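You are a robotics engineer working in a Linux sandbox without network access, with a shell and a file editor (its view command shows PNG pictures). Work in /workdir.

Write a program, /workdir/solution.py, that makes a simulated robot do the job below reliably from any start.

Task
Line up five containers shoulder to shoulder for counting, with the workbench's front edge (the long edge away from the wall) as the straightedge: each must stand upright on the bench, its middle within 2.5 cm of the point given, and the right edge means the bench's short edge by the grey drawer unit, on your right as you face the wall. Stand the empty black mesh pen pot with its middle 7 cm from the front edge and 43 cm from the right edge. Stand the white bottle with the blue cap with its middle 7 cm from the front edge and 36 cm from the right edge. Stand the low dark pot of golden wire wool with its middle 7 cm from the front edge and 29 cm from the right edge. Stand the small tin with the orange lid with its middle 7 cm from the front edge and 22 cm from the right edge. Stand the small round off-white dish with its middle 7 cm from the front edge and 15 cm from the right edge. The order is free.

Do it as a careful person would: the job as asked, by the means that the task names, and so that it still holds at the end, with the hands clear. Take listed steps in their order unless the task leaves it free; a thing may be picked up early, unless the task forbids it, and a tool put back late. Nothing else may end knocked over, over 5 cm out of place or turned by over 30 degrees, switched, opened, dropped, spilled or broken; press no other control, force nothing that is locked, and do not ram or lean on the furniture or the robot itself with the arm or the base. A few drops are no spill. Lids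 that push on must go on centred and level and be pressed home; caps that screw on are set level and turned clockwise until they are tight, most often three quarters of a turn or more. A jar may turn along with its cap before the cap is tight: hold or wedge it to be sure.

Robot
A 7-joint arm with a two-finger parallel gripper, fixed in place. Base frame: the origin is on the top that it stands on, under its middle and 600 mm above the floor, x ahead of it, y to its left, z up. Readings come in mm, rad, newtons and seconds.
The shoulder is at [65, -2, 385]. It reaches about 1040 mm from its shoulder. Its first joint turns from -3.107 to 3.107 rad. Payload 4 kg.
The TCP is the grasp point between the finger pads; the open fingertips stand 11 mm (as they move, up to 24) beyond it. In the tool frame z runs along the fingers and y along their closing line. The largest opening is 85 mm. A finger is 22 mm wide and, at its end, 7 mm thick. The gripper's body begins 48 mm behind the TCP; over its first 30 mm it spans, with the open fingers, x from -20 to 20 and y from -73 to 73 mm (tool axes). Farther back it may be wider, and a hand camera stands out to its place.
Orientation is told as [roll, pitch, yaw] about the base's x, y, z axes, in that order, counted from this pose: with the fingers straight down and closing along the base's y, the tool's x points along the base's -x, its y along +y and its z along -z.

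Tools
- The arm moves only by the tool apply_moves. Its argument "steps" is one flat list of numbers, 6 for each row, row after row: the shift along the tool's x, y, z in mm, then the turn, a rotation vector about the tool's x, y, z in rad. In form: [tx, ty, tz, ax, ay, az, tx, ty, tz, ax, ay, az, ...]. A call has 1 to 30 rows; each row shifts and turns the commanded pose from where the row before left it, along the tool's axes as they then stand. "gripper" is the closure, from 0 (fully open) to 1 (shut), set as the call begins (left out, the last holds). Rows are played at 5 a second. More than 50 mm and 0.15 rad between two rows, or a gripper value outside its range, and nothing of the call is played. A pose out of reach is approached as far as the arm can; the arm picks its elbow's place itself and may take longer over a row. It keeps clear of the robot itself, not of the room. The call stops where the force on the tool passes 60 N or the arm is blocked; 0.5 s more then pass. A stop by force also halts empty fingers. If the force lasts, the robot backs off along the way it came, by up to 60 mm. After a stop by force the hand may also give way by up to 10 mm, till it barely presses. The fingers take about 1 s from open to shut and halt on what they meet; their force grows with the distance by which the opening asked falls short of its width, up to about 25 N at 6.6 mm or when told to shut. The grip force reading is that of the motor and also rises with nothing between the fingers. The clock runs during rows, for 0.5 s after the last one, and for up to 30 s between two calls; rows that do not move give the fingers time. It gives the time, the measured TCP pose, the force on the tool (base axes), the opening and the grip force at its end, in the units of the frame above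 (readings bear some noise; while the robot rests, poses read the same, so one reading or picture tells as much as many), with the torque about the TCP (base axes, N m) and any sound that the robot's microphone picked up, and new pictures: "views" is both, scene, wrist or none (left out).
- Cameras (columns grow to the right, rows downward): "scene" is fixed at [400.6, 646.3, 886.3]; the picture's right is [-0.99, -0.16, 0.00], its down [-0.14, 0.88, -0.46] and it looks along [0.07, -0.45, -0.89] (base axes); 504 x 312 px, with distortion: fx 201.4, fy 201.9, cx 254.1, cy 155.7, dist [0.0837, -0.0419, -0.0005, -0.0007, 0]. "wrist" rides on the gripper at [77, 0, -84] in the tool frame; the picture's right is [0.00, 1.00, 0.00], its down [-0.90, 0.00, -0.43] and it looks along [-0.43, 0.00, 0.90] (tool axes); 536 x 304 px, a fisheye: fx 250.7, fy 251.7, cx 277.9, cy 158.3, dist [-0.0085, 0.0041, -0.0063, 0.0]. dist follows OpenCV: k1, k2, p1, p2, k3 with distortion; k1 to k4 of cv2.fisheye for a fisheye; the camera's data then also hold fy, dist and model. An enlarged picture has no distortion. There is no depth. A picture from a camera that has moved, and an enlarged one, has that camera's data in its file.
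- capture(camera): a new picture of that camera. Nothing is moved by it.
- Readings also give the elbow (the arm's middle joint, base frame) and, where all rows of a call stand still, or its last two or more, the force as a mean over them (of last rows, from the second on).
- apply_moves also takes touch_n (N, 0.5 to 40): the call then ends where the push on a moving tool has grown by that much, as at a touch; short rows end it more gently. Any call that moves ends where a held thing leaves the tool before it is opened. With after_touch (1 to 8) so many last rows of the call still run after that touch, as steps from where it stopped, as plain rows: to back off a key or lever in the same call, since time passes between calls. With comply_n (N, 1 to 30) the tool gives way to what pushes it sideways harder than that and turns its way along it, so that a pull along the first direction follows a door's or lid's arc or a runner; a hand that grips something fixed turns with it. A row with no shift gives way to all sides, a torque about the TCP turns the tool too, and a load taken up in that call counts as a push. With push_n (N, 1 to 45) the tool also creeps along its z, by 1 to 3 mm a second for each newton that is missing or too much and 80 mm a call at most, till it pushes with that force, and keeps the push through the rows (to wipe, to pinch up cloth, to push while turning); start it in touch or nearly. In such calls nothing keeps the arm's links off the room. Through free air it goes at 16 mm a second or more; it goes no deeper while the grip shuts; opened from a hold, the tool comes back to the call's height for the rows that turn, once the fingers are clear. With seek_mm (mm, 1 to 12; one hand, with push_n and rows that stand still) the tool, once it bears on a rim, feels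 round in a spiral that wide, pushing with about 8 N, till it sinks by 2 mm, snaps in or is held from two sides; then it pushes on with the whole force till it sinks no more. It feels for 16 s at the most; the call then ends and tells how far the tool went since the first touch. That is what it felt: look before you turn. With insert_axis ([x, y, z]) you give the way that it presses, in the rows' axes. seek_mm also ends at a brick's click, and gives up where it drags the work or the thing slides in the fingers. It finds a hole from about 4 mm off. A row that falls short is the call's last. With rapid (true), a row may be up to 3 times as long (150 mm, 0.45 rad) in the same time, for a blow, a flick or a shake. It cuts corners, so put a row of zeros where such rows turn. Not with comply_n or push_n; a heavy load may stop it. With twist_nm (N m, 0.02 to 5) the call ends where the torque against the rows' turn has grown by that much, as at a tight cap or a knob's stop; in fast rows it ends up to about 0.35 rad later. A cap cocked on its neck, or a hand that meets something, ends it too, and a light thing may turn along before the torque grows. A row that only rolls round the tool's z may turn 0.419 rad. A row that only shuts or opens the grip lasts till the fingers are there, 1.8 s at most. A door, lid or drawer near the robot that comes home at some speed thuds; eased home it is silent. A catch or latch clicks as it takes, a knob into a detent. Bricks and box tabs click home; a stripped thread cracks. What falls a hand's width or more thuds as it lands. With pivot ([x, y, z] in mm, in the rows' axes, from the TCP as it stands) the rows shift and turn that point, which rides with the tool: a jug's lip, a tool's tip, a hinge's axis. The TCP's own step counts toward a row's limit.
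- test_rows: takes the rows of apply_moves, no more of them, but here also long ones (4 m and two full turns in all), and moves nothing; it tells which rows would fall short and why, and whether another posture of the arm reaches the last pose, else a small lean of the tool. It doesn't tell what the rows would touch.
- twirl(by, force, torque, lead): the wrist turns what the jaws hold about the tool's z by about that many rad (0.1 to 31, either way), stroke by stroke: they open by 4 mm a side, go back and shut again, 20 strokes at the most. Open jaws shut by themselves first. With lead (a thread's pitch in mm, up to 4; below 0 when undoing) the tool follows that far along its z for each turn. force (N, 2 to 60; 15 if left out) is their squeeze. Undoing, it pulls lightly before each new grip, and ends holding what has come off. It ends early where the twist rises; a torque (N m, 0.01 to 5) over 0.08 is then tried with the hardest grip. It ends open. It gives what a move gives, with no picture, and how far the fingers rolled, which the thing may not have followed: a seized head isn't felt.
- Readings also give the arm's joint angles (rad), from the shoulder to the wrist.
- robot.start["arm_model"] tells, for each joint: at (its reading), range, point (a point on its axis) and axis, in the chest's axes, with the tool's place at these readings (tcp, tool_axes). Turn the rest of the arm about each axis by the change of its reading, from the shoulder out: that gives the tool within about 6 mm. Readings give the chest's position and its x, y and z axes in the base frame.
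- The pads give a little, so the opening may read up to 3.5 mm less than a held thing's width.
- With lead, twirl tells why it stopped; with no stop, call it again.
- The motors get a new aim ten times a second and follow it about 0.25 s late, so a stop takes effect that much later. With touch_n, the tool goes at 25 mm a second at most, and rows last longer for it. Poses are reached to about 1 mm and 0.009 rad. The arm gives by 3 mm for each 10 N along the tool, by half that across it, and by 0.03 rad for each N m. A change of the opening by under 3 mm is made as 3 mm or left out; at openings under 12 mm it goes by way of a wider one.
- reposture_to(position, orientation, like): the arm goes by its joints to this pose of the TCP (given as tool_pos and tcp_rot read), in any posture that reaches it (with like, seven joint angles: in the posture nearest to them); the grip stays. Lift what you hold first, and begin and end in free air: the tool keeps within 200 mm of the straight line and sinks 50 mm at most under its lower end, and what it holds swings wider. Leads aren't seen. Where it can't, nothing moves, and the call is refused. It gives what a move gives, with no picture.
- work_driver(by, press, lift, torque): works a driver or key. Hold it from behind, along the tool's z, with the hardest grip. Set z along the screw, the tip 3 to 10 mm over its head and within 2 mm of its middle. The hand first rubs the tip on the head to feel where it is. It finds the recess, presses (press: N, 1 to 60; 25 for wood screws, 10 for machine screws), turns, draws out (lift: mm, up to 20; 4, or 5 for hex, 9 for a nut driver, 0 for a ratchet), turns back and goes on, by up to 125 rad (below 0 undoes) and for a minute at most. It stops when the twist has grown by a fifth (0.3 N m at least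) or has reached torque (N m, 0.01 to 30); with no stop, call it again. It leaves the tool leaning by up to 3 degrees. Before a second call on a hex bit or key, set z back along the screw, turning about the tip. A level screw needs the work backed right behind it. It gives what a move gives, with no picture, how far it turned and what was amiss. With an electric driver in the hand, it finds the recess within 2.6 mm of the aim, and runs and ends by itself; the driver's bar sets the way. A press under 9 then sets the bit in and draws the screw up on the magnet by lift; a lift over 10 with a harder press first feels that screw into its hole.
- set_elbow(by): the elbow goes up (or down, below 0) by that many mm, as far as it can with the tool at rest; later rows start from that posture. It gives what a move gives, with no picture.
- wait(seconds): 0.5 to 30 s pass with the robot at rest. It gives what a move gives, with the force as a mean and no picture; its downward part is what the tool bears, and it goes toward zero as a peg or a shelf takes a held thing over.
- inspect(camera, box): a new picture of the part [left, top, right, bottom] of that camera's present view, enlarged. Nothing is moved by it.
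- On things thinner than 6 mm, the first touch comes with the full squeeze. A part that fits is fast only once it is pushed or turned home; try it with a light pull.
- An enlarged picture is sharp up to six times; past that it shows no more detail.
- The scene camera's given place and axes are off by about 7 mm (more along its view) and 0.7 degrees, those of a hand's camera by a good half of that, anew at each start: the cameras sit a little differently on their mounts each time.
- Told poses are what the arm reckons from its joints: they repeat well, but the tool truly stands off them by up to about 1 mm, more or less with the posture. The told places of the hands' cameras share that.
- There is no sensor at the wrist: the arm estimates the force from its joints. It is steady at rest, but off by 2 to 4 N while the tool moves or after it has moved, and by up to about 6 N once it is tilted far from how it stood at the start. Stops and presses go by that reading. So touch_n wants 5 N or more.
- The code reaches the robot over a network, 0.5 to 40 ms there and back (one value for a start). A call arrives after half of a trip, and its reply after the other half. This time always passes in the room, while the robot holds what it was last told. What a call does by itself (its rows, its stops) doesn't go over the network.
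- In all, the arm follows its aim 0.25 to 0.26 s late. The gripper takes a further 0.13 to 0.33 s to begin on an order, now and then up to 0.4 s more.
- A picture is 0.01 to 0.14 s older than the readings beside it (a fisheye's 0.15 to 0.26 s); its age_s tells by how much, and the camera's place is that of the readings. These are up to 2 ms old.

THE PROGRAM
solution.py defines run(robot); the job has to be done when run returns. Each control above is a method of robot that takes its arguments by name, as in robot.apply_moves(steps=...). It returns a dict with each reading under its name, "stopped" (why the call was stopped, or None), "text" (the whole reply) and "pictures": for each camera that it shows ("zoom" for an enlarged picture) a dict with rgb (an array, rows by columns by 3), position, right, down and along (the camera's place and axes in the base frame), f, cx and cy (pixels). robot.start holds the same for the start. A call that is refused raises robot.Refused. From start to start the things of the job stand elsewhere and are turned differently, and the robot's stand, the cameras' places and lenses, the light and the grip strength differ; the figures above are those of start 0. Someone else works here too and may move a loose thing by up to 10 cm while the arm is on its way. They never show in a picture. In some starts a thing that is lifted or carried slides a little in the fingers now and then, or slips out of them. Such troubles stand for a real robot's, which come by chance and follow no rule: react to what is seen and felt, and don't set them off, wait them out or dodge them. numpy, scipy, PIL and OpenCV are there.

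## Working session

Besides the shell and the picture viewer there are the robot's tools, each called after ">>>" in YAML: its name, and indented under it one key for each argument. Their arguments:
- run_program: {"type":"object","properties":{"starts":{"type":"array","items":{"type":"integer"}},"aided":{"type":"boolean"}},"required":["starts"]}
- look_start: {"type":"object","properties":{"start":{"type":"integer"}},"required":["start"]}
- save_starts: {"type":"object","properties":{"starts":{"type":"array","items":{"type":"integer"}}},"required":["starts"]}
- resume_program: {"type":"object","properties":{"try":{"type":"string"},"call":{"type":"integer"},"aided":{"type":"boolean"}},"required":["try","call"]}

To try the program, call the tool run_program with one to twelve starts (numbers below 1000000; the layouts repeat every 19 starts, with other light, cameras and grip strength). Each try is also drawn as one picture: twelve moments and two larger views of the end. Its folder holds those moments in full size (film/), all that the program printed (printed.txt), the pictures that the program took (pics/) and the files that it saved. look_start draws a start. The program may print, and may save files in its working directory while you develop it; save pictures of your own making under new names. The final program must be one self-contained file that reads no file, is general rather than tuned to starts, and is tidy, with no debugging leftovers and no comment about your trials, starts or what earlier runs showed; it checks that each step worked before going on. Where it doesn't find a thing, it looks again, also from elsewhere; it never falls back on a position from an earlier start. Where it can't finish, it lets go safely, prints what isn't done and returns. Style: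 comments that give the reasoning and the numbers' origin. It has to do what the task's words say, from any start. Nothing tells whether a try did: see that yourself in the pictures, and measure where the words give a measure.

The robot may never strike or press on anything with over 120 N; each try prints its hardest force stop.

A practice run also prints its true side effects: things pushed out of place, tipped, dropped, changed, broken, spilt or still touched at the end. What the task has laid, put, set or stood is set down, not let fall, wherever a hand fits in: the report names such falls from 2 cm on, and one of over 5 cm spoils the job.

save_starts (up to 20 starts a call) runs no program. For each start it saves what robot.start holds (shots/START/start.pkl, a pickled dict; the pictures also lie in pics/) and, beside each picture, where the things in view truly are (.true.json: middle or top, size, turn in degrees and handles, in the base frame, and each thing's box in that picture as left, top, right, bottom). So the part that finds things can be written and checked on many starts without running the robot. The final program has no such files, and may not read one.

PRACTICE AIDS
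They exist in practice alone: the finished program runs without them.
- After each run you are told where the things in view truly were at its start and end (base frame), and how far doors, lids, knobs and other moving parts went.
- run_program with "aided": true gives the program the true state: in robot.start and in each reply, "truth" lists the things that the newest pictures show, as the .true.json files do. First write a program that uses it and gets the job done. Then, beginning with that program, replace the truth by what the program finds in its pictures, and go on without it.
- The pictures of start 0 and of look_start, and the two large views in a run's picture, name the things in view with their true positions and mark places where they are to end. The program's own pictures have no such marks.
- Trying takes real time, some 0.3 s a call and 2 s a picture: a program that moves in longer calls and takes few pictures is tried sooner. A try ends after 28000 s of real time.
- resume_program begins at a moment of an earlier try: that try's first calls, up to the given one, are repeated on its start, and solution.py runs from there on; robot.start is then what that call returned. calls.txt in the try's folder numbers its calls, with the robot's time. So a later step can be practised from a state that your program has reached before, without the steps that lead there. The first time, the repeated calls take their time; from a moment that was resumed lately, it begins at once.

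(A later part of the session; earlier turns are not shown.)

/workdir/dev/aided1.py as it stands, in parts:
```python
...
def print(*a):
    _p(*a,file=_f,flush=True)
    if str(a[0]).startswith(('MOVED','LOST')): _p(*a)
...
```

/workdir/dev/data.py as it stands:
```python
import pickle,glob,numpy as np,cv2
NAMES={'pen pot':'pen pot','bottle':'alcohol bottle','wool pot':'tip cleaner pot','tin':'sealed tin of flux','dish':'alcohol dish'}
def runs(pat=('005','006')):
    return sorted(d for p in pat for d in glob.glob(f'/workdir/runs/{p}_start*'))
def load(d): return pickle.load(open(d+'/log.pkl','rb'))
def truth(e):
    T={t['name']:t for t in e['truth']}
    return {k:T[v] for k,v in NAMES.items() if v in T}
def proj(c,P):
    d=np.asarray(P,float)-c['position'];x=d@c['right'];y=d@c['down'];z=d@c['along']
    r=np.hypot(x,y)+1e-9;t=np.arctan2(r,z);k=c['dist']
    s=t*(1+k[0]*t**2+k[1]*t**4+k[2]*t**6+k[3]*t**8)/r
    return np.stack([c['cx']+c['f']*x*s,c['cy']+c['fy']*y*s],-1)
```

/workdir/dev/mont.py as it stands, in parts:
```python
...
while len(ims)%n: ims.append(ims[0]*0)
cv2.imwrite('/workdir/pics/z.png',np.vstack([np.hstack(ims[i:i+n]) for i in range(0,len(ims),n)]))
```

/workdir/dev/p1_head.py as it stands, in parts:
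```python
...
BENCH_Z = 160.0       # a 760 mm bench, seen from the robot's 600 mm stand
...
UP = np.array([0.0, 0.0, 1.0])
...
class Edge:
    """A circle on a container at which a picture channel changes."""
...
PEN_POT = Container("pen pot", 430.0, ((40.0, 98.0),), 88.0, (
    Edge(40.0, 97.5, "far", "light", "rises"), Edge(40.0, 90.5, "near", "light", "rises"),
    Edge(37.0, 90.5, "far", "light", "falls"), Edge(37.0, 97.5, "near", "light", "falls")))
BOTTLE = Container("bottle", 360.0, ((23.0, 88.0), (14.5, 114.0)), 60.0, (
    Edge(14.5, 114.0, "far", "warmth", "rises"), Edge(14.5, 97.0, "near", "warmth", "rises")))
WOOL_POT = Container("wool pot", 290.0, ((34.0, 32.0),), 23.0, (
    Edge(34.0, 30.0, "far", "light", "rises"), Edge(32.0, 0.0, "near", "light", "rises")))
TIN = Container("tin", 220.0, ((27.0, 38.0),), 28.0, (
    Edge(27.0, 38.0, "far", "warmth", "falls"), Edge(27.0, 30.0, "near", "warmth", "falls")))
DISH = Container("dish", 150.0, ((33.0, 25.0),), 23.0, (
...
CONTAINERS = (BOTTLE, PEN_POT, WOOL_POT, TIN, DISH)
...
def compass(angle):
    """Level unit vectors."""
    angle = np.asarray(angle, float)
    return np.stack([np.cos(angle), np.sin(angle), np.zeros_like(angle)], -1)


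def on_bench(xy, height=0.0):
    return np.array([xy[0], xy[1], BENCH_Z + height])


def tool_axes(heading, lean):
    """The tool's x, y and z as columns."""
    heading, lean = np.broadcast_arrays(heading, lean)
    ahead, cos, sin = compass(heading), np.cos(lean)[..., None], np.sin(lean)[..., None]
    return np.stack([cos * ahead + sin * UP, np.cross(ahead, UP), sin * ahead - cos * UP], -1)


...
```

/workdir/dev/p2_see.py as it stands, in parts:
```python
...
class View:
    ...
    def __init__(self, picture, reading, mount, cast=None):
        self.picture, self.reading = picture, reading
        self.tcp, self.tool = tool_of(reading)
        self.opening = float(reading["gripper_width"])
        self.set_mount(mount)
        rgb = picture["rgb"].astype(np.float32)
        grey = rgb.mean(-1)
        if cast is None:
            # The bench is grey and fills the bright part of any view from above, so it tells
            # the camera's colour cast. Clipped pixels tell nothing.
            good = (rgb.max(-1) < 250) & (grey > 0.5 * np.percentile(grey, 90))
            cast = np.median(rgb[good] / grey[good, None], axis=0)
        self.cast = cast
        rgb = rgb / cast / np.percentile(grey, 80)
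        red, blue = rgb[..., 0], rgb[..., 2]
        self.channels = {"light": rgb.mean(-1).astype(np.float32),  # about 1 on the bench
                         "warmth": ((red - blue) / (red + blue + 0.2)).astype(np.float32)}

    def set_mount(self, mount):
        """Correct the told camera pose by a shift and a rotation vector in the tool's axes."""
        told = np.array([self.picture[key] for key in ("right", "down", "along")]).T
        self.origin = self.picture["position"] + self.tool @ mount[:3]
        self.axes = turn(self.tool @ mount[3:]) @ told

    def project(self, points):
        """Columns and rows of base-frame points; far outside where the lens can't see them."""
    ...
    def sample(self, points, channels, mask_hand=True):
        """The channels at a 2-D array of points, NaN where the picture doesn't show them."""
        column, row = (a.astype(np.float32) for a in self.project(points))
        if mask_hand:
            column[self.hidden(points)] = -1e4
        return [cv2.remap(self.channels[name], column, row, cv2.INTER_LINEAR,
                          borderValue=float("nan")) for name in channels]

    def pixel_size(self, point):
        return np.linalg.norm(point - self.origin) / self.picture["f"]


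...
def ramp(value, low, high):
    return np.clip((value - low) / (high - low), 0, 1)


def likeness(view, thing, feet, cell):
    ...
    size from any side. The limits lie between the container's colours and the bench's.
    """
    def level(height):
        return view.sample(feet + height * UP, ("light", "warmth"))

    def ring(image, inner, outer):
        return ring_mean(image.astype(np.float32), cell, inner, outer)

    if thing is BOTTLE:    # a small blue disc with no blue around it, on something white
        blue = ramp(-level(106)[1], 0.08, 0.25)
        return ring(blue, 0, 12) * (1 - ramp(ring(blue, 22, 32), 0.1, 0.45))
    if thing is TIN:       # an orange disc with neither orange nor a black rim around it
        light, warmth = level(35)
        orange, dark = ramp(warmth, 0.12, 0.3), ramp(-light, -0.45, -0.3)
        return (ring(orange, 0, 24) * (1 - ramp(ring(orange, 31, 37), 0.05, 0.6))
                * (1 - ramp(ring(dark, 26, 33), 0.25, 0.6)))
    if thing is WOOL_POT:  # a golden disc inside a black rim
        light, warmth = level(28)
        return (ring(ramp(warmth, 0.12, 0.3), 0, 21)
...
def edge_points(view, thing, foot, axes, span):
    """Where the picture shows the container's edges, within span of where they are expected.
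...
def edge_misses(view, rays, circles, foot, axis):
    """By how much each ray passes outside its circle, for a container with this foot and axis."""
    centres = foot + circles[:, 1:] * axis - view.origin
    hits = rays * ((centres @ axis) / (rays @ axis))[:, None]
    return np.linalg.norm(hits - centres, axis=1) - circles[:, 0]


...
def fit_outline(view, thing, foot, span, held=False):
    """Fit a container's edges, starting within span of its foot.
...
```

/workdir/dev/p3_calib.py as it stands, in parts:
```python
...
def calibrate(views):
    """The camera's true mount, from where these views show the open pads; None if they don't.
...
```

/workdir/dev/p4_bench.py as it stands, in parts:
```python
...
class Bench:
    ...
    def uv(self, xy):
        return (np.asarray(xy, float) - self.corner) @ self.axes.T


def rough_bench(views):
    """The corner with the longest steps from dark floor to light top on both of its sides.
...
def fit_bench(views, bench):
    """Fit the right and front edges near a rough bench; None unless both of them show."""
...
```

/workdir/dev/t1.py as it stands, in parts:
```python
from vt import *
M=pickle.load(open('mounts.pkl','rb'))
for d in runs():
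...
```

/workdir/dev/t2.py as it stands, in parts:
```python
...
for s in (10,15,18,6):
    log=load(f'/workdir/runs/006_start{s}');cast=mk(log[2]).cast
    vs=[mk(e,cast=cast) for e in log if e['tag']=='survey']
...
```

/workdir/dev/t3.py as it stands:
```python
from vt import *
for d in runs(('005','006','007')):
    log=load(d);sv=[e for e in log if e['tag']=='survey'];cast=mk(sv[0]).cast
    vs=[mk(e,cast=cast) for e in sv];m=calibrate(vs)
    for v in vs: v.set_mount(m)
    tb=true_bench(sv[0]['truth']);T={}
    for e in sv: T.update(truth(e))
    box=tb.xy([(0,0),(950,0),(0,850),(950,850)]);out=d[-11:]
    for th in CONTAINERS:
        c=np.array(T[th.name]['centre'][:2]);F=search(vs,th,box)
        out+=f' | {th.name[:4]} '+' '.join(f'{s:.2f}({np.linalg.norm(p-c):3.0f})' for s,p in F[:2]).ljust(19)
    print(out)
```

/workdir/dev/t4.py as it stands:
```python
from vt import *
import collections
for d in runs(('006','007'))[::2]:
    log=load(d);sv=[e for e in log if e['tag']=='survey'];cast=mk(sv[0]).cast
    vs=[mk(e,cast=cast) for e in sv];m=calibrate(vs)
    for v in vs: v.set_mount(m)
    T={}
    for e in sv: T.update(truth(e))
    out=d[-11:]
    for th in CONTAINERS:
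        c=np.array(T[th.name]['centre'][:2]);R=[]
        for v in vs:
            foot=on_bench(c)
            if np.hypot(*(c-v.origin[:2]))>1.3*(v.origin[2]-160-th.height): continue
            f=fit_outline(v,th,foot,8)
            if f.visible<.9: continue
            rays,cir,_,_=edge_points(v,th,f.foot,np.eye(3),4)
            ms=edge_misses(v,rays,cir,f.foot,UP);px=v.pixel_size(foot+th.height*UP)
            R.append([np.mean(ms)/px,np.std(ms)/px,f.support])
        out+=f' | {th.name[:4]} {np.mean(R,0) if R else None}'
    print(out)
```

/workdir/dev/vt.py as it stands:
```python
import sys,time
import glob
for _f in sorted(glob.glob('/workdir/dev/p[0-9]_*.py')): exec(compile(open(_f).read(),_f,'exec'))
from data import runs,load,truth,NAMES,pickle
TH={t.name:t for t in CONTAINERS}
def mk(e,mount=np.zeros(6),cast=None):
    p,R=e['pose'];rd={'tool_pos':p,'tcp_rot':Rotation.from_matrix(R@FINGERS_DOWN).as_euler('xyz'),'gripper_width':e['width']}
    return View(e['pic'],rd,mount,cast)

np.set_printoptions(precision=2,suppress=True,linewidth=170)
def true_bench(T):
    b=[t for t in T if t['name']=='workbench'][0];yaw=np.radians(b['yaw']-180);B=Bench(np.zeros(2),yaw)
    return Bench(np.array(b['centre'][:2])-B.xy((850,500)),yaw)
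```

```bash
cd /workdir/dev; python - <<'EOF'
s=open('p2_see.py').read()
s=s.replace('''        red, blue = rgb[..., 0], rgb[..., 2]
        self.channels = {"light": rgb.mean(-1).astype(np.float32),  # about 1 on the bench
                         "warmth": ((red - blue) / (red + blue + 0.2)).astype(np.float32)}
''','''        red, green, blue = np.moveaxis(rgb.astype(np.float32), -1, 0)
        self.channels = {"light": (red + green + blue) / 3,  # about 1 on the bench
                         "warmth": (red - blue) / (red + blue + 0.2),
                         "blue": blue - green}
''')
s=s.replace('''    if thing is BOTTLE:    # a small blue disc with no blue around it, on something white
        blue = ramp(-level(106)[1], 0.08, 0.25)
''','''    if thing is BOTTLE:    # a small blue disc with no blue around it
        blue = ramp(view.sample(feet + 106 * UP, ("blue",))[0], 0.08, 0.22)
''')
open('p2_see.py','w').write(s)
s=open('p1_head.py').read()
s=s.replace('Edge(14.5, 114.0, "far", "warmth", "rises"), Edge(14.5, 97.0, "near", "warmth", "rises")','Edge(14.5, 114.0, "far", "blue", "falls"), Edge(14.5, 97.0, "near", "blue", "falls")')
open('p1_head.py','w').write(s)
EOF
sed -i 's/for th in CONTAINERS:/for th in [BOTTLE]:/' t3.py t4.py; python t3.py; python t4.py
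cat > t5.py <<'EOF'
from vt import *
import collections
inv={v:k for k,v in NAMES.items()};R=collections.defaultdict(list)
for d in runs(('005','006')):
    if d.endswith('start1'): continue
    log=load(d);sv=[e for e in log if e['tag']=='survey'];cast=mk(sv[0]).cast
    m=calibrate([mk(e,cast=cast) for e in sv])
    for e in log:
        if e['tag'] in ('over','look','at','gripped','lifted','released','placed') and inv[e['name']] in truth(e):
            th=TH[inv[e['name']]];t=truth(e)[th.name];v=mk(e,m,cast)
            if t['tilt']>5: continue
            foot=np.array([*t['centre'][:2],t['foot_top_z'][0]])
            f=fit_outline(v,th,foot+[3,-3,0],7,held=e['tag']=='lifted')
            R[th.name,e['tag']].append([*((f.foot-foot)@tool_axes(np.arctan2(v.tool[0,1],-v.tool[1,1]),0.)),f.support,f.visible])
for k in sorted(R):
    a=np.array(R[k]);print(k,len(a),'mean',a.mean(0),'sd',a[:,:3].std(0),'min sup,vis',a[:,3:].min(0))
EOF
python t5.py
```

```text
/005_start0 | bott 1.00(  1) 0.13(940)
/005_start4 | bott 1.00(  1) 0.18(589)
/006_start1 | bott 1.00(  1) 0.23(886)
006_start10 | bott 1.00(  2) 0.12(919)
006_start11 | bott 1.00(  1) 0.22(866)
006_start13 | bott 1.00(  1) 0.11(680)
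006_start14 | bott 0.86(  1) 0.16(559)
006_start15 | bott 0.99(  6) 0.16(712)
006_start17 | bott 0.97(  2) 0.14(500)
006_start18 | bott 0.99(  4) 0.07(661)
/006_start2 | bott 0.99(  2) 0.07(702)
/006_start3 | bott 0.80(  3) 0.21(587)
/006_start6 | bott 0.93(  1) 0.15(531)
/006_start7 | bott 1.00(  1) 0.12(939)
007_start12 | bott 0.96(  2) 0.09(551)
007_start16 | bott 1.00(  2) 0.08(455)
/007_start5 | bott 0.96(  1) 0.08(484)
/007_start7 | bott 1.00(  1) 0.10(675)
/007_start8 | bott 1.00(  1) 0.07(602)
/007_start9 | bott 1.00(  1) 0.07(633)
/006_start1 | bott [-0.38  0.18  1.  ]
006_start11 | bott [-0.21  0.2   1.  ]
006_start14 | bott [-0.5   0.26  0.95]
006_start17 | bott [-0.36  0.21  0.99]
/006_start2 | bott [-0.56  0.28  0.99]
/006_start6 | bott [-0.44  0.22  0.98]
007_start12 | bott [-0.43  0.3   0.98]
/007_start5 | bott [-0.43  0.24  0.98]
/007_start8 | bott [-0.23  0.17  1.  ]
('bottle', 'at') 13 mean [-0.25  0.48  0.    0.97  0.99] sd [0.93 0.53 0.  ] min sup,vis [0.74 0.81]
('bottle', 'gripped') 13 mean [-0.39  0.11  0.    0.97  0.98] sd [0.88 0.7  0.  ] min sup,vis [0.75 0.81]
('bottle', 'lifted') 13 mean [ 1.83  0.3  -0.51  0.99  0.98] sd [4.51 0.61 0.74] min sup,vis [0.91 0.79]
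('bottle', 'look') 13 mean [-0.12  0.28  0.    0.98  1.  ] sd [1.25 0.68 0.  ] min sup,vis [0.93 1.  ]
('bottle', 'over') 13 mean [0.54 0.08 0.   0.93 1.  ] sd [1.14 1.   0.  ] min sup,vis [0.86 1.  ]
('bottle', 'placed') 13 mean [-0.9   0.56  0.    0.97  1.  ] sd [1.31 0.99 0.  ] min sup,vis [0.89 1.  ]
('bottle', 'released') 13 mean [-0.44  0.14  0.    0.98  0.99] sd [0.62 0.67 0.  ] min sup,vis [0.76 0.81]
('dish', 'at') 13 mean [0.32 0.62 0.   0.92 0.8 ] sd [0.52 0.99 0.  ] min sup,vis [0.34 0.76]
('dish', 'gripped') 13 mean [0.19 0.1  0.   0.98 0.53] sd [0.5  0.78 0.  ] min sup,vis [0.91 0.36]
('dish', 'lifted') 13 mean [-0.65 -0.02  0.09  0.83  0.58] sd [2.96 0.56 2.94] min sup,vis [0.5  0.44]
('dish', 'look') 13 mean [0.1  0.37 0.   1.   1.  ] sd [0.8  0.91 0.  ] min sup,vis [0.94 1.  ]
('dish', 'over') 13 mean [ 0.96 -0.82  0.    1.    1.  ] sd [1.26 1.57 0.  ] min sup,vis [1. 1.]
('dish', 'placed') 11 mean [-0.31  0.18  0.    1.    1.  ] sd [0.85 0.9  0.  ] min sup,vis [1. 1.]
('dish', 'released') 11 mean [-0.04 -0.3   0.    1.    0.79] sd [0.4 0.4 0. ] min sup,vis [0.98 0.75]
('pen pot', 'at') 13 mean [1.28 0.31 0.   0.67 0.7 ] sd [1.19 0.62 0.  ] min sup,vis [0.59 0.67]
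('pen pot', 'gripped') 13 mean [0.78 0.38 0.   0.72 0.62] sd [0.83 0.63 0.  ] min sup,vis [0.62 0.55]
('pen pot', 'lifted') 13 mean [10.77  0.11 -3.85  0.83  0.6 ] sd [9.08 0.62 1.87] min sup,vis [0.69 0.51]
('pen pot', 'look') 13 mean [0.84 0.62 0.   0.53 1.  ] sd [2.01 1.15 0.  ] min sup,vis [0.38 1.  ]
('pen pot', 'over') 13 mean [0.62 0.88 0.   0.61 1.  ] sd [1.39 1.67 0.  ] min sup,vis [0.47 1.  ]
('pen pot', 'placed') 13 mean [-1.78 -0.04  0.    0.61  1.  ] sd [1.8  1.23 0.  ] min sup,vis [0.42 1.  ]
('pen pot', 'released') 13 mean [0.8  0.11 0.   0.64 0.7 ] sd [0.57 0.76 0.  ] min sup,vis [0.55 0.67]
('tin', 'at') 13 mean [-0.33  0.5   0.    0.94  0.83] sd [0.45 0.55 0.  ] min sup,vis [0.69 0.75]
('tin', 'gripped') 13 mean [-0.51  0.17  0.    0.96  0.45] sd [0.69 0.53 0.  ] min sup,vis [0.83 0.38]
('tin', 'lifted') 13 mean [ 0.94  0.14 -2.31  0.99  0.49] sd [4.1  0.63 1.59] min sup,vis [0.89 0.39]
('tin', 'look') 13 mean [-0.02  0.55  0.    0.87  1.  ] sd [1.14 0.96 0.  ] min sup,vis [0.54 1.  ]
('tin', 'over') 13 mean [0.62 0.37 0.   0.99 1.  ] sd [2.07 1.6  0.  ] min sup,vis [0.82 1.  ]
('tin', 'placed') 11 mean [-0.45  0.37  0.    0.94  1.  ] sd [1.25 0.91 0.  ] min sup,vis [0.76 1.  ]
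('tin', 'released') 11 mean [-0.32 -0.06  0.    1.    0.83] sd [0.6  0.51 0.  ] min sup,vis [0.98 0.74]
('wool pot', 'at') 13 mean [-0.4   0.25  0.    0.93  0.74] sd [0.7  0.91 0.  ] min sup,vis [0.87 0.68]
('wool pot', 'gripped') 13 mean [-0.34  0.05  0.    0.85  0.46] sd [0.84 0.69 0.  ] min sup,vis [0.8  0.39]
('wool pot', 'lifted') 13 mean [ 4.4   0.04 -2.67  0.71  0.57] sd [2.97 0.65 4.75] min sup,vis [0.   0.44]
('wool pot', 'look') 13 mean [0.11 0.37 0.   0.94 1.  ] sd [1.25 1.07 0.  ] min sup,vis [0.57 1.  ]
('wool pot', 'over') 13 mean [-0.46  0.4   0.    0.96  1.  ] sd [1.46 1.04 0.  ] min sup,vis [0.62 1.  ]
('wool pot', 'placed') 13 mean [-0.62  0.03  0.    0.75  1.  ] sd [1.21 0.92 0.  ] min sup,vis [0.46 1.  ]
('wool pot', 'released') 13 mean [-0.27 -0.06  0.    0.86  0.76] sd [0.44 0.54 0.  ] min sup,vis [0.81 0.68]
```

```bash
cd /workdir/dev; cat > t6.py <<'EOF'
from vt import *
import collections,dataclasses
M=pickle.load(open('mounts.pkl','rb'))
inv={v:k for k,v in NAMES.items()};R=collections.defaultdict(list)
for d in runs(('005','006')):
    if d.endswith('start1'): continue
    log=load(d);sv=[e for e in log if e['tag']=='survey'];cast=mk(sv[0]).cast
    for e in log:
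        if e['tag'] in ('over','look','at','released','placed') and inv[e['name']] in truth(e):
            th=TH[inv[e['name']]];t=truth(e)[th.name];v=mk(e,M[d],cast)
            if t['tilt']>5: continue
            f=fit_outline(v,th,on_bench(t['centre'][:2]),4)
            for i,ed in enumerate(th.edges):
                one=dataclasses.replace(th,edges=(ed,))
                rays,cir,vis,_=edge_points(v,one,f.foot,np.eye(3),3)
                if len(rays)<5: continue
                ms=edge_misses(v,rays,cir,f.foot,UP);dz=edge_misses(v,rays,cir+[0,1],f.foot,UP)-ms
                R[th.name,i]+=list(zip(ms,dz,np.full(len(ms),v.pixel_size(f.foot+ed.height*UP)),np.full(len(ms),len(ms)/vis)))
for k in sorted(R):
    a=np.array(R[k]);s=least_squares(lambda x:a[:,0]-x[0]+x[1]*a[:,1]-x[2]*a[:,2],[0,0,0],loss='cauchy',f_scale=.5)
    s2=least_squares(lambda x:a[:,0]-x[0]+x[1]*a[:,1],[0,0],loss='cauchy',f_scale=.5)
    print(k,TH[k[0]].edges[k[1]],len(a),'dr,dh,px',s.x,'dr,dh',s2.x,'in',np.mean(abs(a[:,0])<.9).round(2),np.mean(abs(s2.fun)<.9).round(2),a[:,3].mean().round(2))
EOF
python t6.py; python - <<'EOF'
import sys;sys.path.insert(0,'/workdir/dev')
from vt import *
ims=[]
for s in (10,18):
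    log=load(f'/workdir/runs/006_start{s}');cast=mk(log[2]).cast;m=calibrate([mk(e,cast=cast) for e in log if e['tag']=='survey'])
    row=[]
    for e in log:
        if e['name']=='pen pot' and e['tag'] in('look','at'):
            v=mk(e,m,cast);f=fit_outline(v,PEN_POT,on_bench(truth(e)['pen pot']['centre'][:2]),5)
            im=cv2.resize(v.picture['rgb'][:,90:450,::-1],None,fx=2,fy=2,interpolation=cv2.INTER_CUBIC)
            rays,cir,_,_=edge_points(v,PEN_POT,f.foot,np.eye(3),3);ms=edge_misses(v,rays,cir,f.foot,UP)
            for a,b,k in zip(*v.project(rays+v.origin),ms): cv2.circle(im,(int((a-90)*2+1),int(b*2+1)),1,(0,255,0) if abs(k)<.9 else (0,0,255),-1)
            row.append(im)
    ims.append(np.hstack(row[:2]))
cv2.imwrite('/workdir/pics/z.png',np.vstack(ims))
EOF
```

```text
('bottle', 0) Edge(radius=14.5, height=114.0, side='far', channel='blue', kind='falls') 3247 dr,dh,px [ 0.11 -0.14 -0.33] dr,dh [-0.02 -0.19] in 1.0 1.0 1.0
('bottle', 1) Edge(radius=14.5, height=97.0, side='near', channel='blue', kind='falls') 1397 dr,dh,px [-0.35 -1.71 -0.43] dr,dh [-0.6  -1.47] in 0.88 0.95 1.0
('dish', 0) Edge(radius=32.0, height=25.0, side='all', channel='light', kind='ridge') 4019 dr,dh,px [-0.1  -0.05  0.09] dr,dh [-0.02 -0.12] in 0.99 0.99 0.99
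('pen pot', 0) Edge(radius=40.0, height=97.5, side='far', channel='light', kind='rises') 3073 dr,dh,px [ 1.15 -2.19 -0.26] dr,dh [ 0.92 -2.09] in 0.82 0.87 0.97
('pen pot', 1) Edge(radius=40.0, height=90.5, side='near', channel='light', kind='rises') 490 dr,dh,px [0.6  8.23 0.73] dr,dh [1.22 8.26] in 0.53 0.7 0.59
('pen pot', 2) Edge(radius=37.0, height=90.5, side='far', channel='light', kind='falls') 3253 dr,dh,px [ 0.67 -0.99  0.64] dr,dh [ 1.21 -1.19] in 0.55 0.83 0.99
('pen pot', 3) Edge(radius=37.0, height=97.5, side='near', channel='light', kind='falls') 103 dr,dh,px [-4.35 -3.63  6.72] dr,dh [ 1.03 -0.93] in 0.41 0.75 0.24
('tin', 0) Edge(radius=27.0, height=38.0, side='far', channel='warmth', kind='falls') 3731 dr,dh,px [ 0.13 -0.38 -0.57] dr,dh [-0.33 -0.09] in 0.93 0.98 1.0
('tin', 1) Edge(radius=27.0, height=30.0, side='near', channel='warmth', kind='falls') 386 dr,dh,px [ 0.04 -0.59 -0.68] dr,dh [-0.52 -0.5 ] in 0.82 0.96 1.0
('wool pot', 0) Edge(radius=34.0, height=30.0, side='far', channel='light', kind='rises') 4240 dr,dh,px [ 0.38 -0.37 -0.95] dr,dh [-0.55  0.83] in 0.81 0.91 1.0
```

View /workdir/pics/z.png

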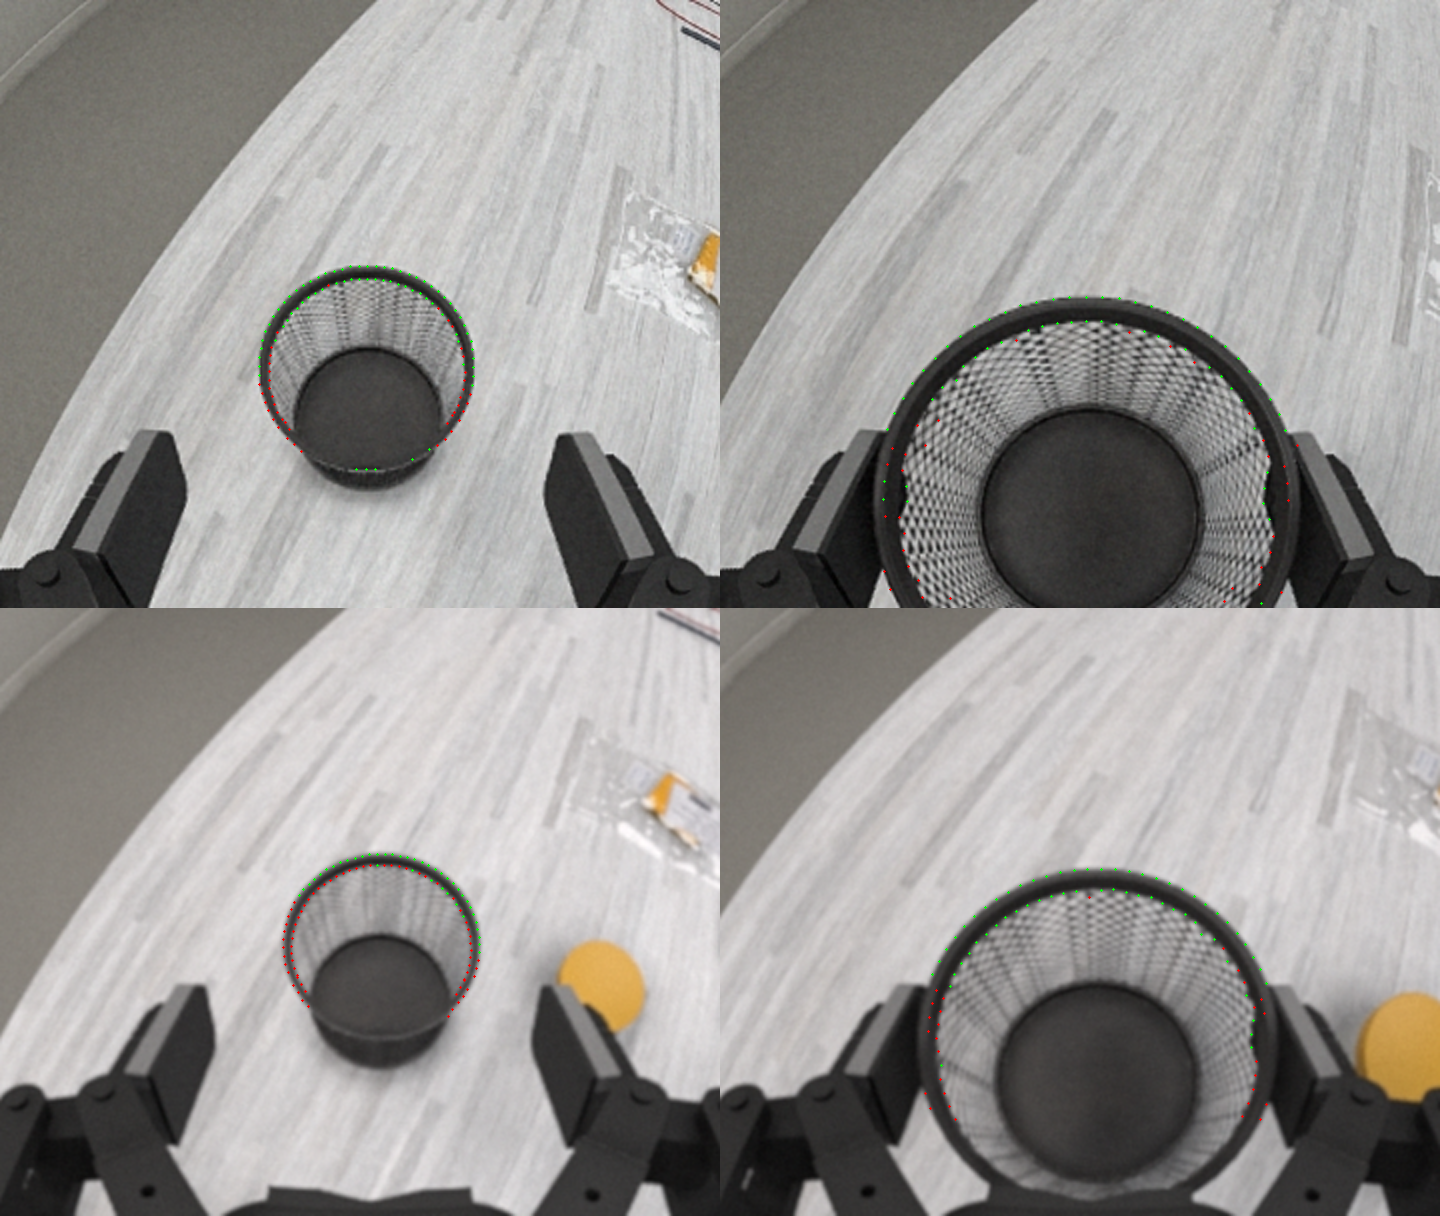

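```bash
cd /workdir/dev; python - <<'EOF'
s=open('p1_head.py').read()
s=s.replace('''    Edge(40.0, 97.5, "far", "light", "rises"), Edge(40.0, 90.5, "near", "light", "rises"),
    Edge(37.0, 90.5, "far", "light", "falls"), Edge(37.0, 97.5, "near", "light", "falls")))''','''    Edge(40.7, 96.0, "far", "light", "rises"), Edge(38.2, 89.5, "far", "light", "falls"),
    Edge(38.0, 5.0, "far", "light", "rises")))''')
s=s.replace('Edge(14.5, 97.0, "near", "blue", "falls")','Edge(14.0, 95.5, "near", "blue", "falls")')
s=s.replace('Edge(27.0, 38.0, "far", "warmth", "falls"), Edge(27.0, 30.0, "near", "warmth", "falls")','Edge(26.7, 38.0, "far", "warmth", "falls"), Edge(26.5, 29.5, "near", "warmth", "falls")')
s=s.replace('Edge(34.0, 30.0, "far", "light", "rises")','Edge(33.6, 30.3, "far", "light", "rises")')
open('p1_head.py','w').write(s)
EOF
python t6.py | grep pen; python t5.py | grep pen
```

```text
('pen pot', 0) Edge(radius=40.7, height=96.0, side='far', channel='light', kind='rises') 3066 dr,dh,px [ 0.87 -0.9  -0.59] dr,dh [ 0.36 -0.68] in 0.9 0.9 1.0
('pen pot', 1) Edge(radius=38.2, height=89.5, side='far', channel='light', kind='falls') 3290 dr,dh,px [-0.24 -0.04  0.4 ] dr,dh [ 0.08 -0.13] in 0.88 0.88 1.0
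('pen pot', 2) Edge(radius=38.0, height=5.0, side='far', channel='light', kind='rises') 1908 dr,dh,px [ 0.3  -0.22  2.09] dr,dh [1.99 1.05] in 0.02 0.91 0.64
('pen pot', 'at') 13 mean [1.1  0.45 0.   0.5  0.74] sd [1.24 0.51 0.  ] min sup,vis [0.4  0.67]
('pen pot', 'gripped') 13 mean [0.6  0.39 0.   0.51 0.64] sd [0.86 0.66 0.  ] min sup,vis [0.43 0.55]
('pen pot', 'lifted') 13 mean [ 3.71  0.05 -1.69  0.67  0.64] sd [0.63 0.6  0.76] min sup,vis [0.61 0.56]
('pen pot', 'look') 13 mean [0.76 0.43 0.   0.64 1.  ] sd [1.96 1.15 0.  ] min sup,vis [0.49 1.  ]
('pen pot', 'over') 13 mean [0.55 0.87 0.   0.67 1.  ] sd [1.37 1.59 0.  ] min sup,vis [0.66 1.  ]
('pen pot', 'placed') 13 mean [-1.7  -0.25  0.    0.63  1.  ] sd [1.98 1.14 0.  ] min sup,vis [0.55 1.  ]
('pen pot', 'released') 13 mean [0.55 0.1  0.   0.52 0.73] sd [0.59 0.75 0.  ] min sup,vis [0.43 0.65]
```

```bash
cd /workdir/dev; sed -i 's/Edge(38.0, 5.0, "far", "light", "rises")/Edge(40.0, 6.5, "far", "light", "rises")/' p1_head.py; python t6.py | grep pen; python t5.py | grep pen
```

```text
('pen pot', 0) Edge(radius=40.7, height=96.0, side='far', channel='light', kind='rises') 3061 dr,dh,px [ 1.17 -1.22 -0.88] dr,dh [ 0.4  -0.85] in 0.9 0.9 1.0
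('pen pot', 1) Edge(radius=38.2, height=89.5, side='far', channel='light', kind='falls') 3283 dr,dh,px [-0.01 -0.35  0.19] dr,dh [ 0.14 -0.39] in 0.88 0.88 1.0
('pen pot', 2) Edge(radius=40.0, height=6.5, side='far', channel='light', kind='rises') 3303 dr,dh,px [ 2.75 -2.24 -1.27] dr,dh [ 1.41 -2.25] in 0.52 0.75 0.95
('pen pot', 'at') 13 mean [1.06 0.37 0.   0.67 0.72] sd [1.18 0.59 0.  ] min sup,vis [0.56 0.66]
('pen pot', 'gripped') 13 mean [0.56 0.31 0.   0.68 0.63] sd [0.82 0.65 0.  ] min sup,vis [0.6  0.55]
('pen pot', 'lifted') 13 mean [ 0.97  0.06 -2.02  0.8   0.62] sd [0.68 0.6  0.74] min sup,vis [0.71 0.55]
('pen pot', 'look') 13 mean [0.88 0.41 0.   0.84 1.  ] sd [1.96 1.15 0.  ] min sup,vis [0.67 1.  ]
('pen pot', 'over') 13 mean [0.71 0.86 0.   0.89 1.  ] sd [1.37 1.59 0.  ] min sup,vis [0.82 1.  ]
('pen pot', 'placed') 13 mean [-1.55 -0.21  0.    0.85  1.  ] sd [1.97 1.2  0.  ] min sup,vis [0.75 1.  ]
('pen pot', 'released') 13 mean [0.56 0.11 0.   0.68 0.73] sd [0.62 0.79 0.  ] min sup,vis [0.58 0.66]
```

```bash
cd /workdir/dev; sed -i 's/Edge(40.0, 6.5, "far", "light", "rises")/Edge(41.0, 4.5, "far", "light", "rises")/' p1_head.py
cat > p5_room.py <<'EOF'
# ---------------------------------------------------------------------------- the clutter

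def bare_bench(view, places):
    """A picture of 1 on bare bench, 0 on other things and NaN on and about the containers."""
    light, warmth, blue = (cv2.GaussianBlur(view.channels[name], (0, 0), 0.8)
                           for name in ("light", "warmth", "blue"))
    # Shadows and the lens's rim dim the bench to 0.65. Bright steel is as light as the bench,
    # but changes from pixel to pixel far more than its grain does.
    busy = cv2.morphologyEx(light, cv2.MORPH_GRADIENT, np.ones((3, 3))) > 0.16
    thing = (light < 0.62) | (np.abs(warmth) > 0.07) | (np.abs(blue) > 0.06) | busy
    bare = 1 - cv2.morphologyEx(thing.astype(np.float32), cv2.MORPH_CLOSE, np.ones((5, 5)))
    around = compass(np.linspace(0, 2 * np.pi, 24))
    for container, xy in places.items():
        outline = np.r_[on_bench(xy) + (container.radius + 14) * around,  # with its shadow
                        on_bench(xy, container.height + 4) + (container.radius + 7) * around]
        pixels = np.stack(view.project(outline), -1)
        pixels = pixels[pixels[:, 0] > -1000].astype(np.int32)
        if len(pixels):
            cv2.fillConvexPoly(bare, cv2.convexHull(pixels), float("nan"))
    return bare


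class Room:
    """What is in the hand's way: the containers where they were last seen, and the clutter."""

    CELL = 5.0
    SIZE = (1000, 900, 220)  # the part of the bench that the arm gets near, and the air over it

    def __init__(self, bench, views, places):
        """A thing can be no higher than the lowest ray that passes over it onto bare bench."""
        self.bench, self.places = bench, places
        u, v = np.mgrid[0:self.SIZE[0]:self.CELL, 0:self.SIZE[1]:self.CELL]
        xy = bench.xy(np.stack([u, v], -1))
        levels = np.arange(0, self.SIZE[2], self.CELL)
        for view in views:
            view.channels["bare"] = bare_bench(view, places)
        self.heights = np.zeros_like(u)
        solid = (u > 12) & (v > 12)  # the bench's own edges are no things
        for level in levels[:-1]:
            cells = xy[solid]
            points = np.c_[cells, np.full(len(cells), BENCH_Z + level)][None]
            bare = np.fmax.reduce([view.sample(points, ("bare",))[0][0] for view in views])
            solid[solid] = bare < 0.5
            # Thin things are carved away by a pixel's error: none counts as under 15 mm.
            self.heights[solid] = max(level + self.CELL, 15)
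            if not solid.any():
                break
        self.distance = self.CELL * (
            ndimage.distance_transform_edt(levels >= self.heights[..., None]) - 0.5)
EOF
cat > t7.py <<'EOF'
from vt import *
import matplotlib;matplotlib.use('Agg')
EOF
cat > t7.py <<'EOF'
from vt import *
ims=[]
for d in runs(('007',)):
    log=load(d);sv=[e for e in log if e['tag']=='survey'];cast=mk(sv[0]).cast
    vs=[mk(e,cast=cast) for e in sv];m=calibrate(vs)
    for v in vs: v.set_mount(m)
    b=fit_bench(vs,rough_bench(vs));T={}
    for e in sv: T.update(truth(e))
    places={th:np.array(T[th.name]['centre'][:2]) for th in CONTAINERS}
    t0=time.time();R=Room(b,vs,places);print(time.time()-t0)
    im=cv2.applyColorMap(np.clip(R.heights*3,0,255).astype(np.uint8),cv2.COLORMAP_JET);im[R.heights==0]=255
    im=cv2.resize(im,None,fx=3,fy=3,interpolation=cv2.INTER_NEAREST)
    for th,p in places.items():
        u,v=b.uv(p);cv2.circle(im,(int(v*.6),int(u*.6)),int(th.radius*.6),(0,0,0),1)
    ims.append(im[::-1].copy())
cv2.imwrite('../pics/z.png',np.vstack([np.hstack(ims[i:i+3]) for i in (0,3)]))
EOF
python t7.py
```

```text
Traceback (most recent call last):
  File "/workdir/dev/t7.py", line 10, in <module>
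    t0=time.time();R=Room(b,vs,places);print(time.time()-t0)
                     ~~~~^^^^^^^^^^^^^
  File "/workdir/dev/p5_room.py", line 42, in __init__
    bare = np.fmax.reduce([view.sample(points, ("bare",))[0][0] for view in views])
                           ~~~~~~~~~~~^^^^^^^^^^^^^^^^^^^
  File "/workdir/dev/p2_see.py", line 67, in sample
    return [cv2.remap(self.channels[name], column, row, cv2.INTER_LINEAR,
            ~~~~~~~~~^^^^^^^^^^^^^^^^^^^^^^^^^^^^^^^^^^^^^^^^^^^^^^^^^^^^
cv2.error: OpenCV(4.12.0) /io/opencv/modules/imgproc/src/imgwarp.cpp:1713: error: (-215:Assertion failed) dst.cols < SHRT_MAX && dst.rows < SHRT_MAX && src.cols < SHRT_MAX && src.rows < SHRT_MAX in function 'remap'
```

View /workdir/pics/z.png

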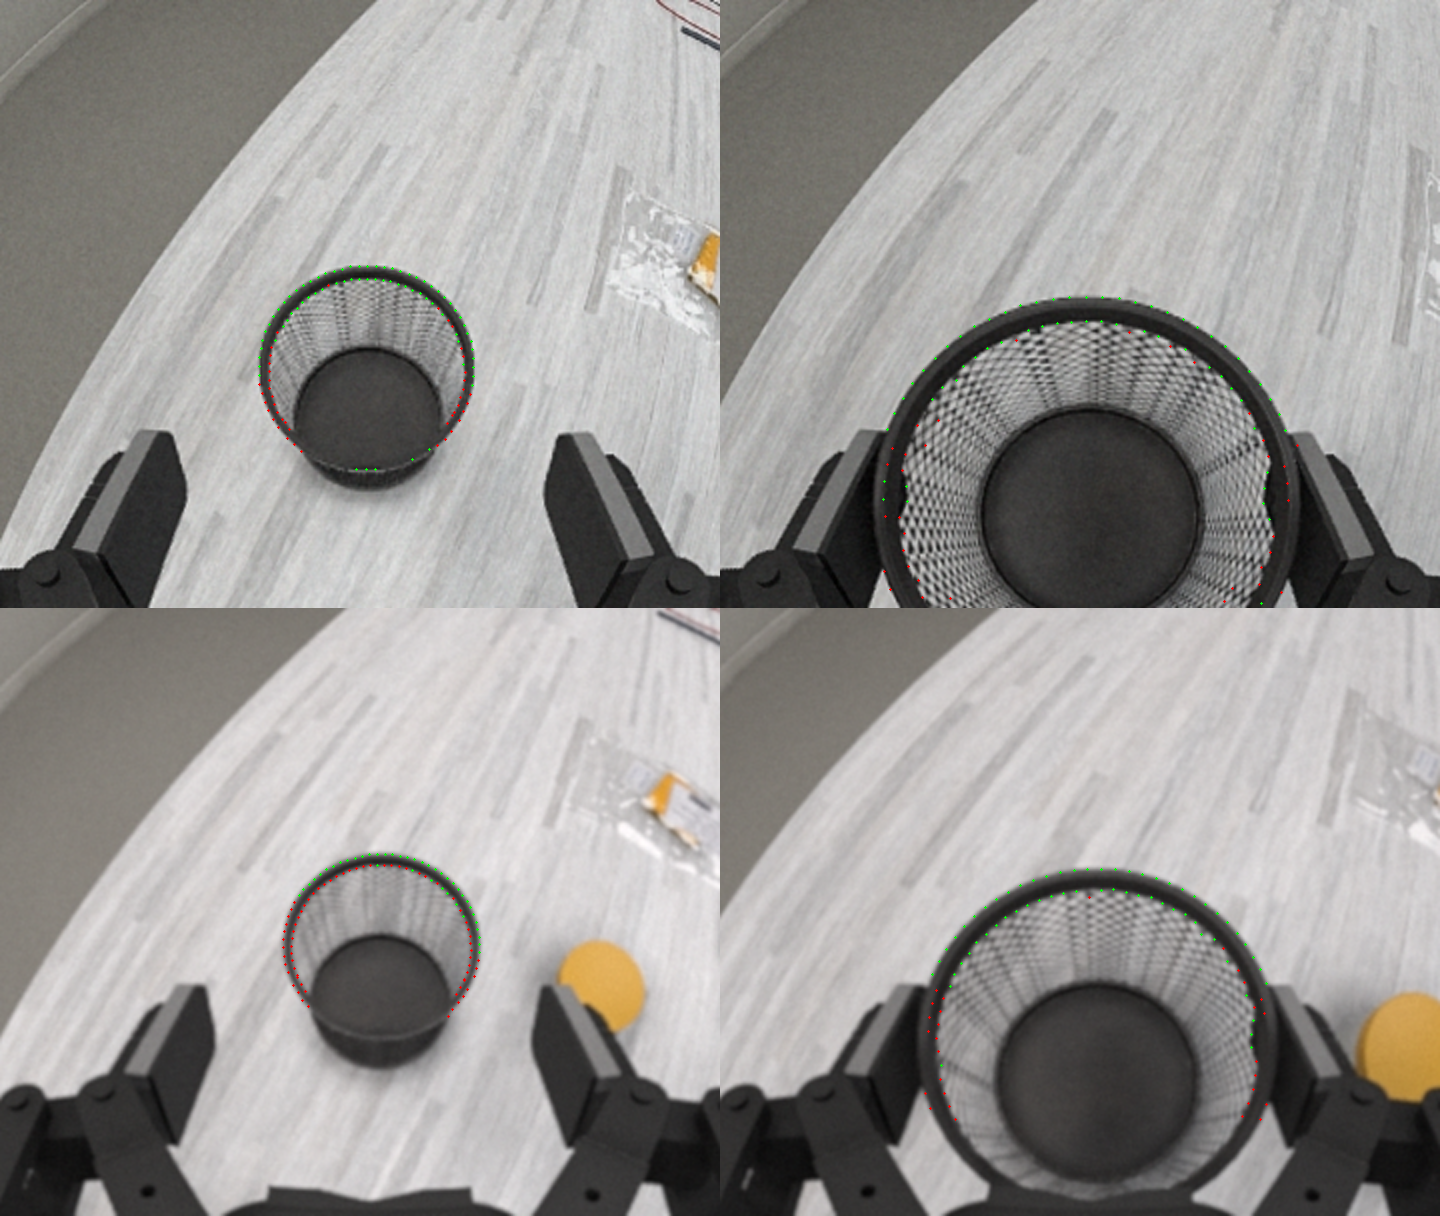

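```bash
cd /workdir/dev; python - <<'EOF'
s=open('p5_room.py').read()
a=s.index("        self.heights = np.zeros_like(u)")
s=s[:a]+'''
        def filled(points):
            return np.fmax.reduce([view.sample(points, ("bare",))[0] for view in views]) < 0.5

        feet = np.dstack([xy, np.full_like(u, BENCH_Z)])
        covered = filled(feet) & (u > 12) & (v > 12)  # the bench's own edges are no things
        columns = np.cumprod(filled(feet[covered][:, None] + levels[:-1, None] * UP), axis=1)
        self.heights = np.zeros_like(u)
        # Thin things are carved away by a pixel's error, so none counts as under 15 mm.
        self.heights[covered] = np.maximum(self.CELL * columns.sum(axis=1), 15)
        self.distance = self.CELL * (
            ndimage.distance_transform_edt(levels >= self.heights[..., None]) - 0.5)
'''
open('p5_room.py','w').write(s)
EOF
python t7.py && echo ok
```

```text
0.2757997512817383
0.3194565773010254
0.2615988254547119
0.3094167709350586
0.2725334167480469
0.31641411781311035
ok
```

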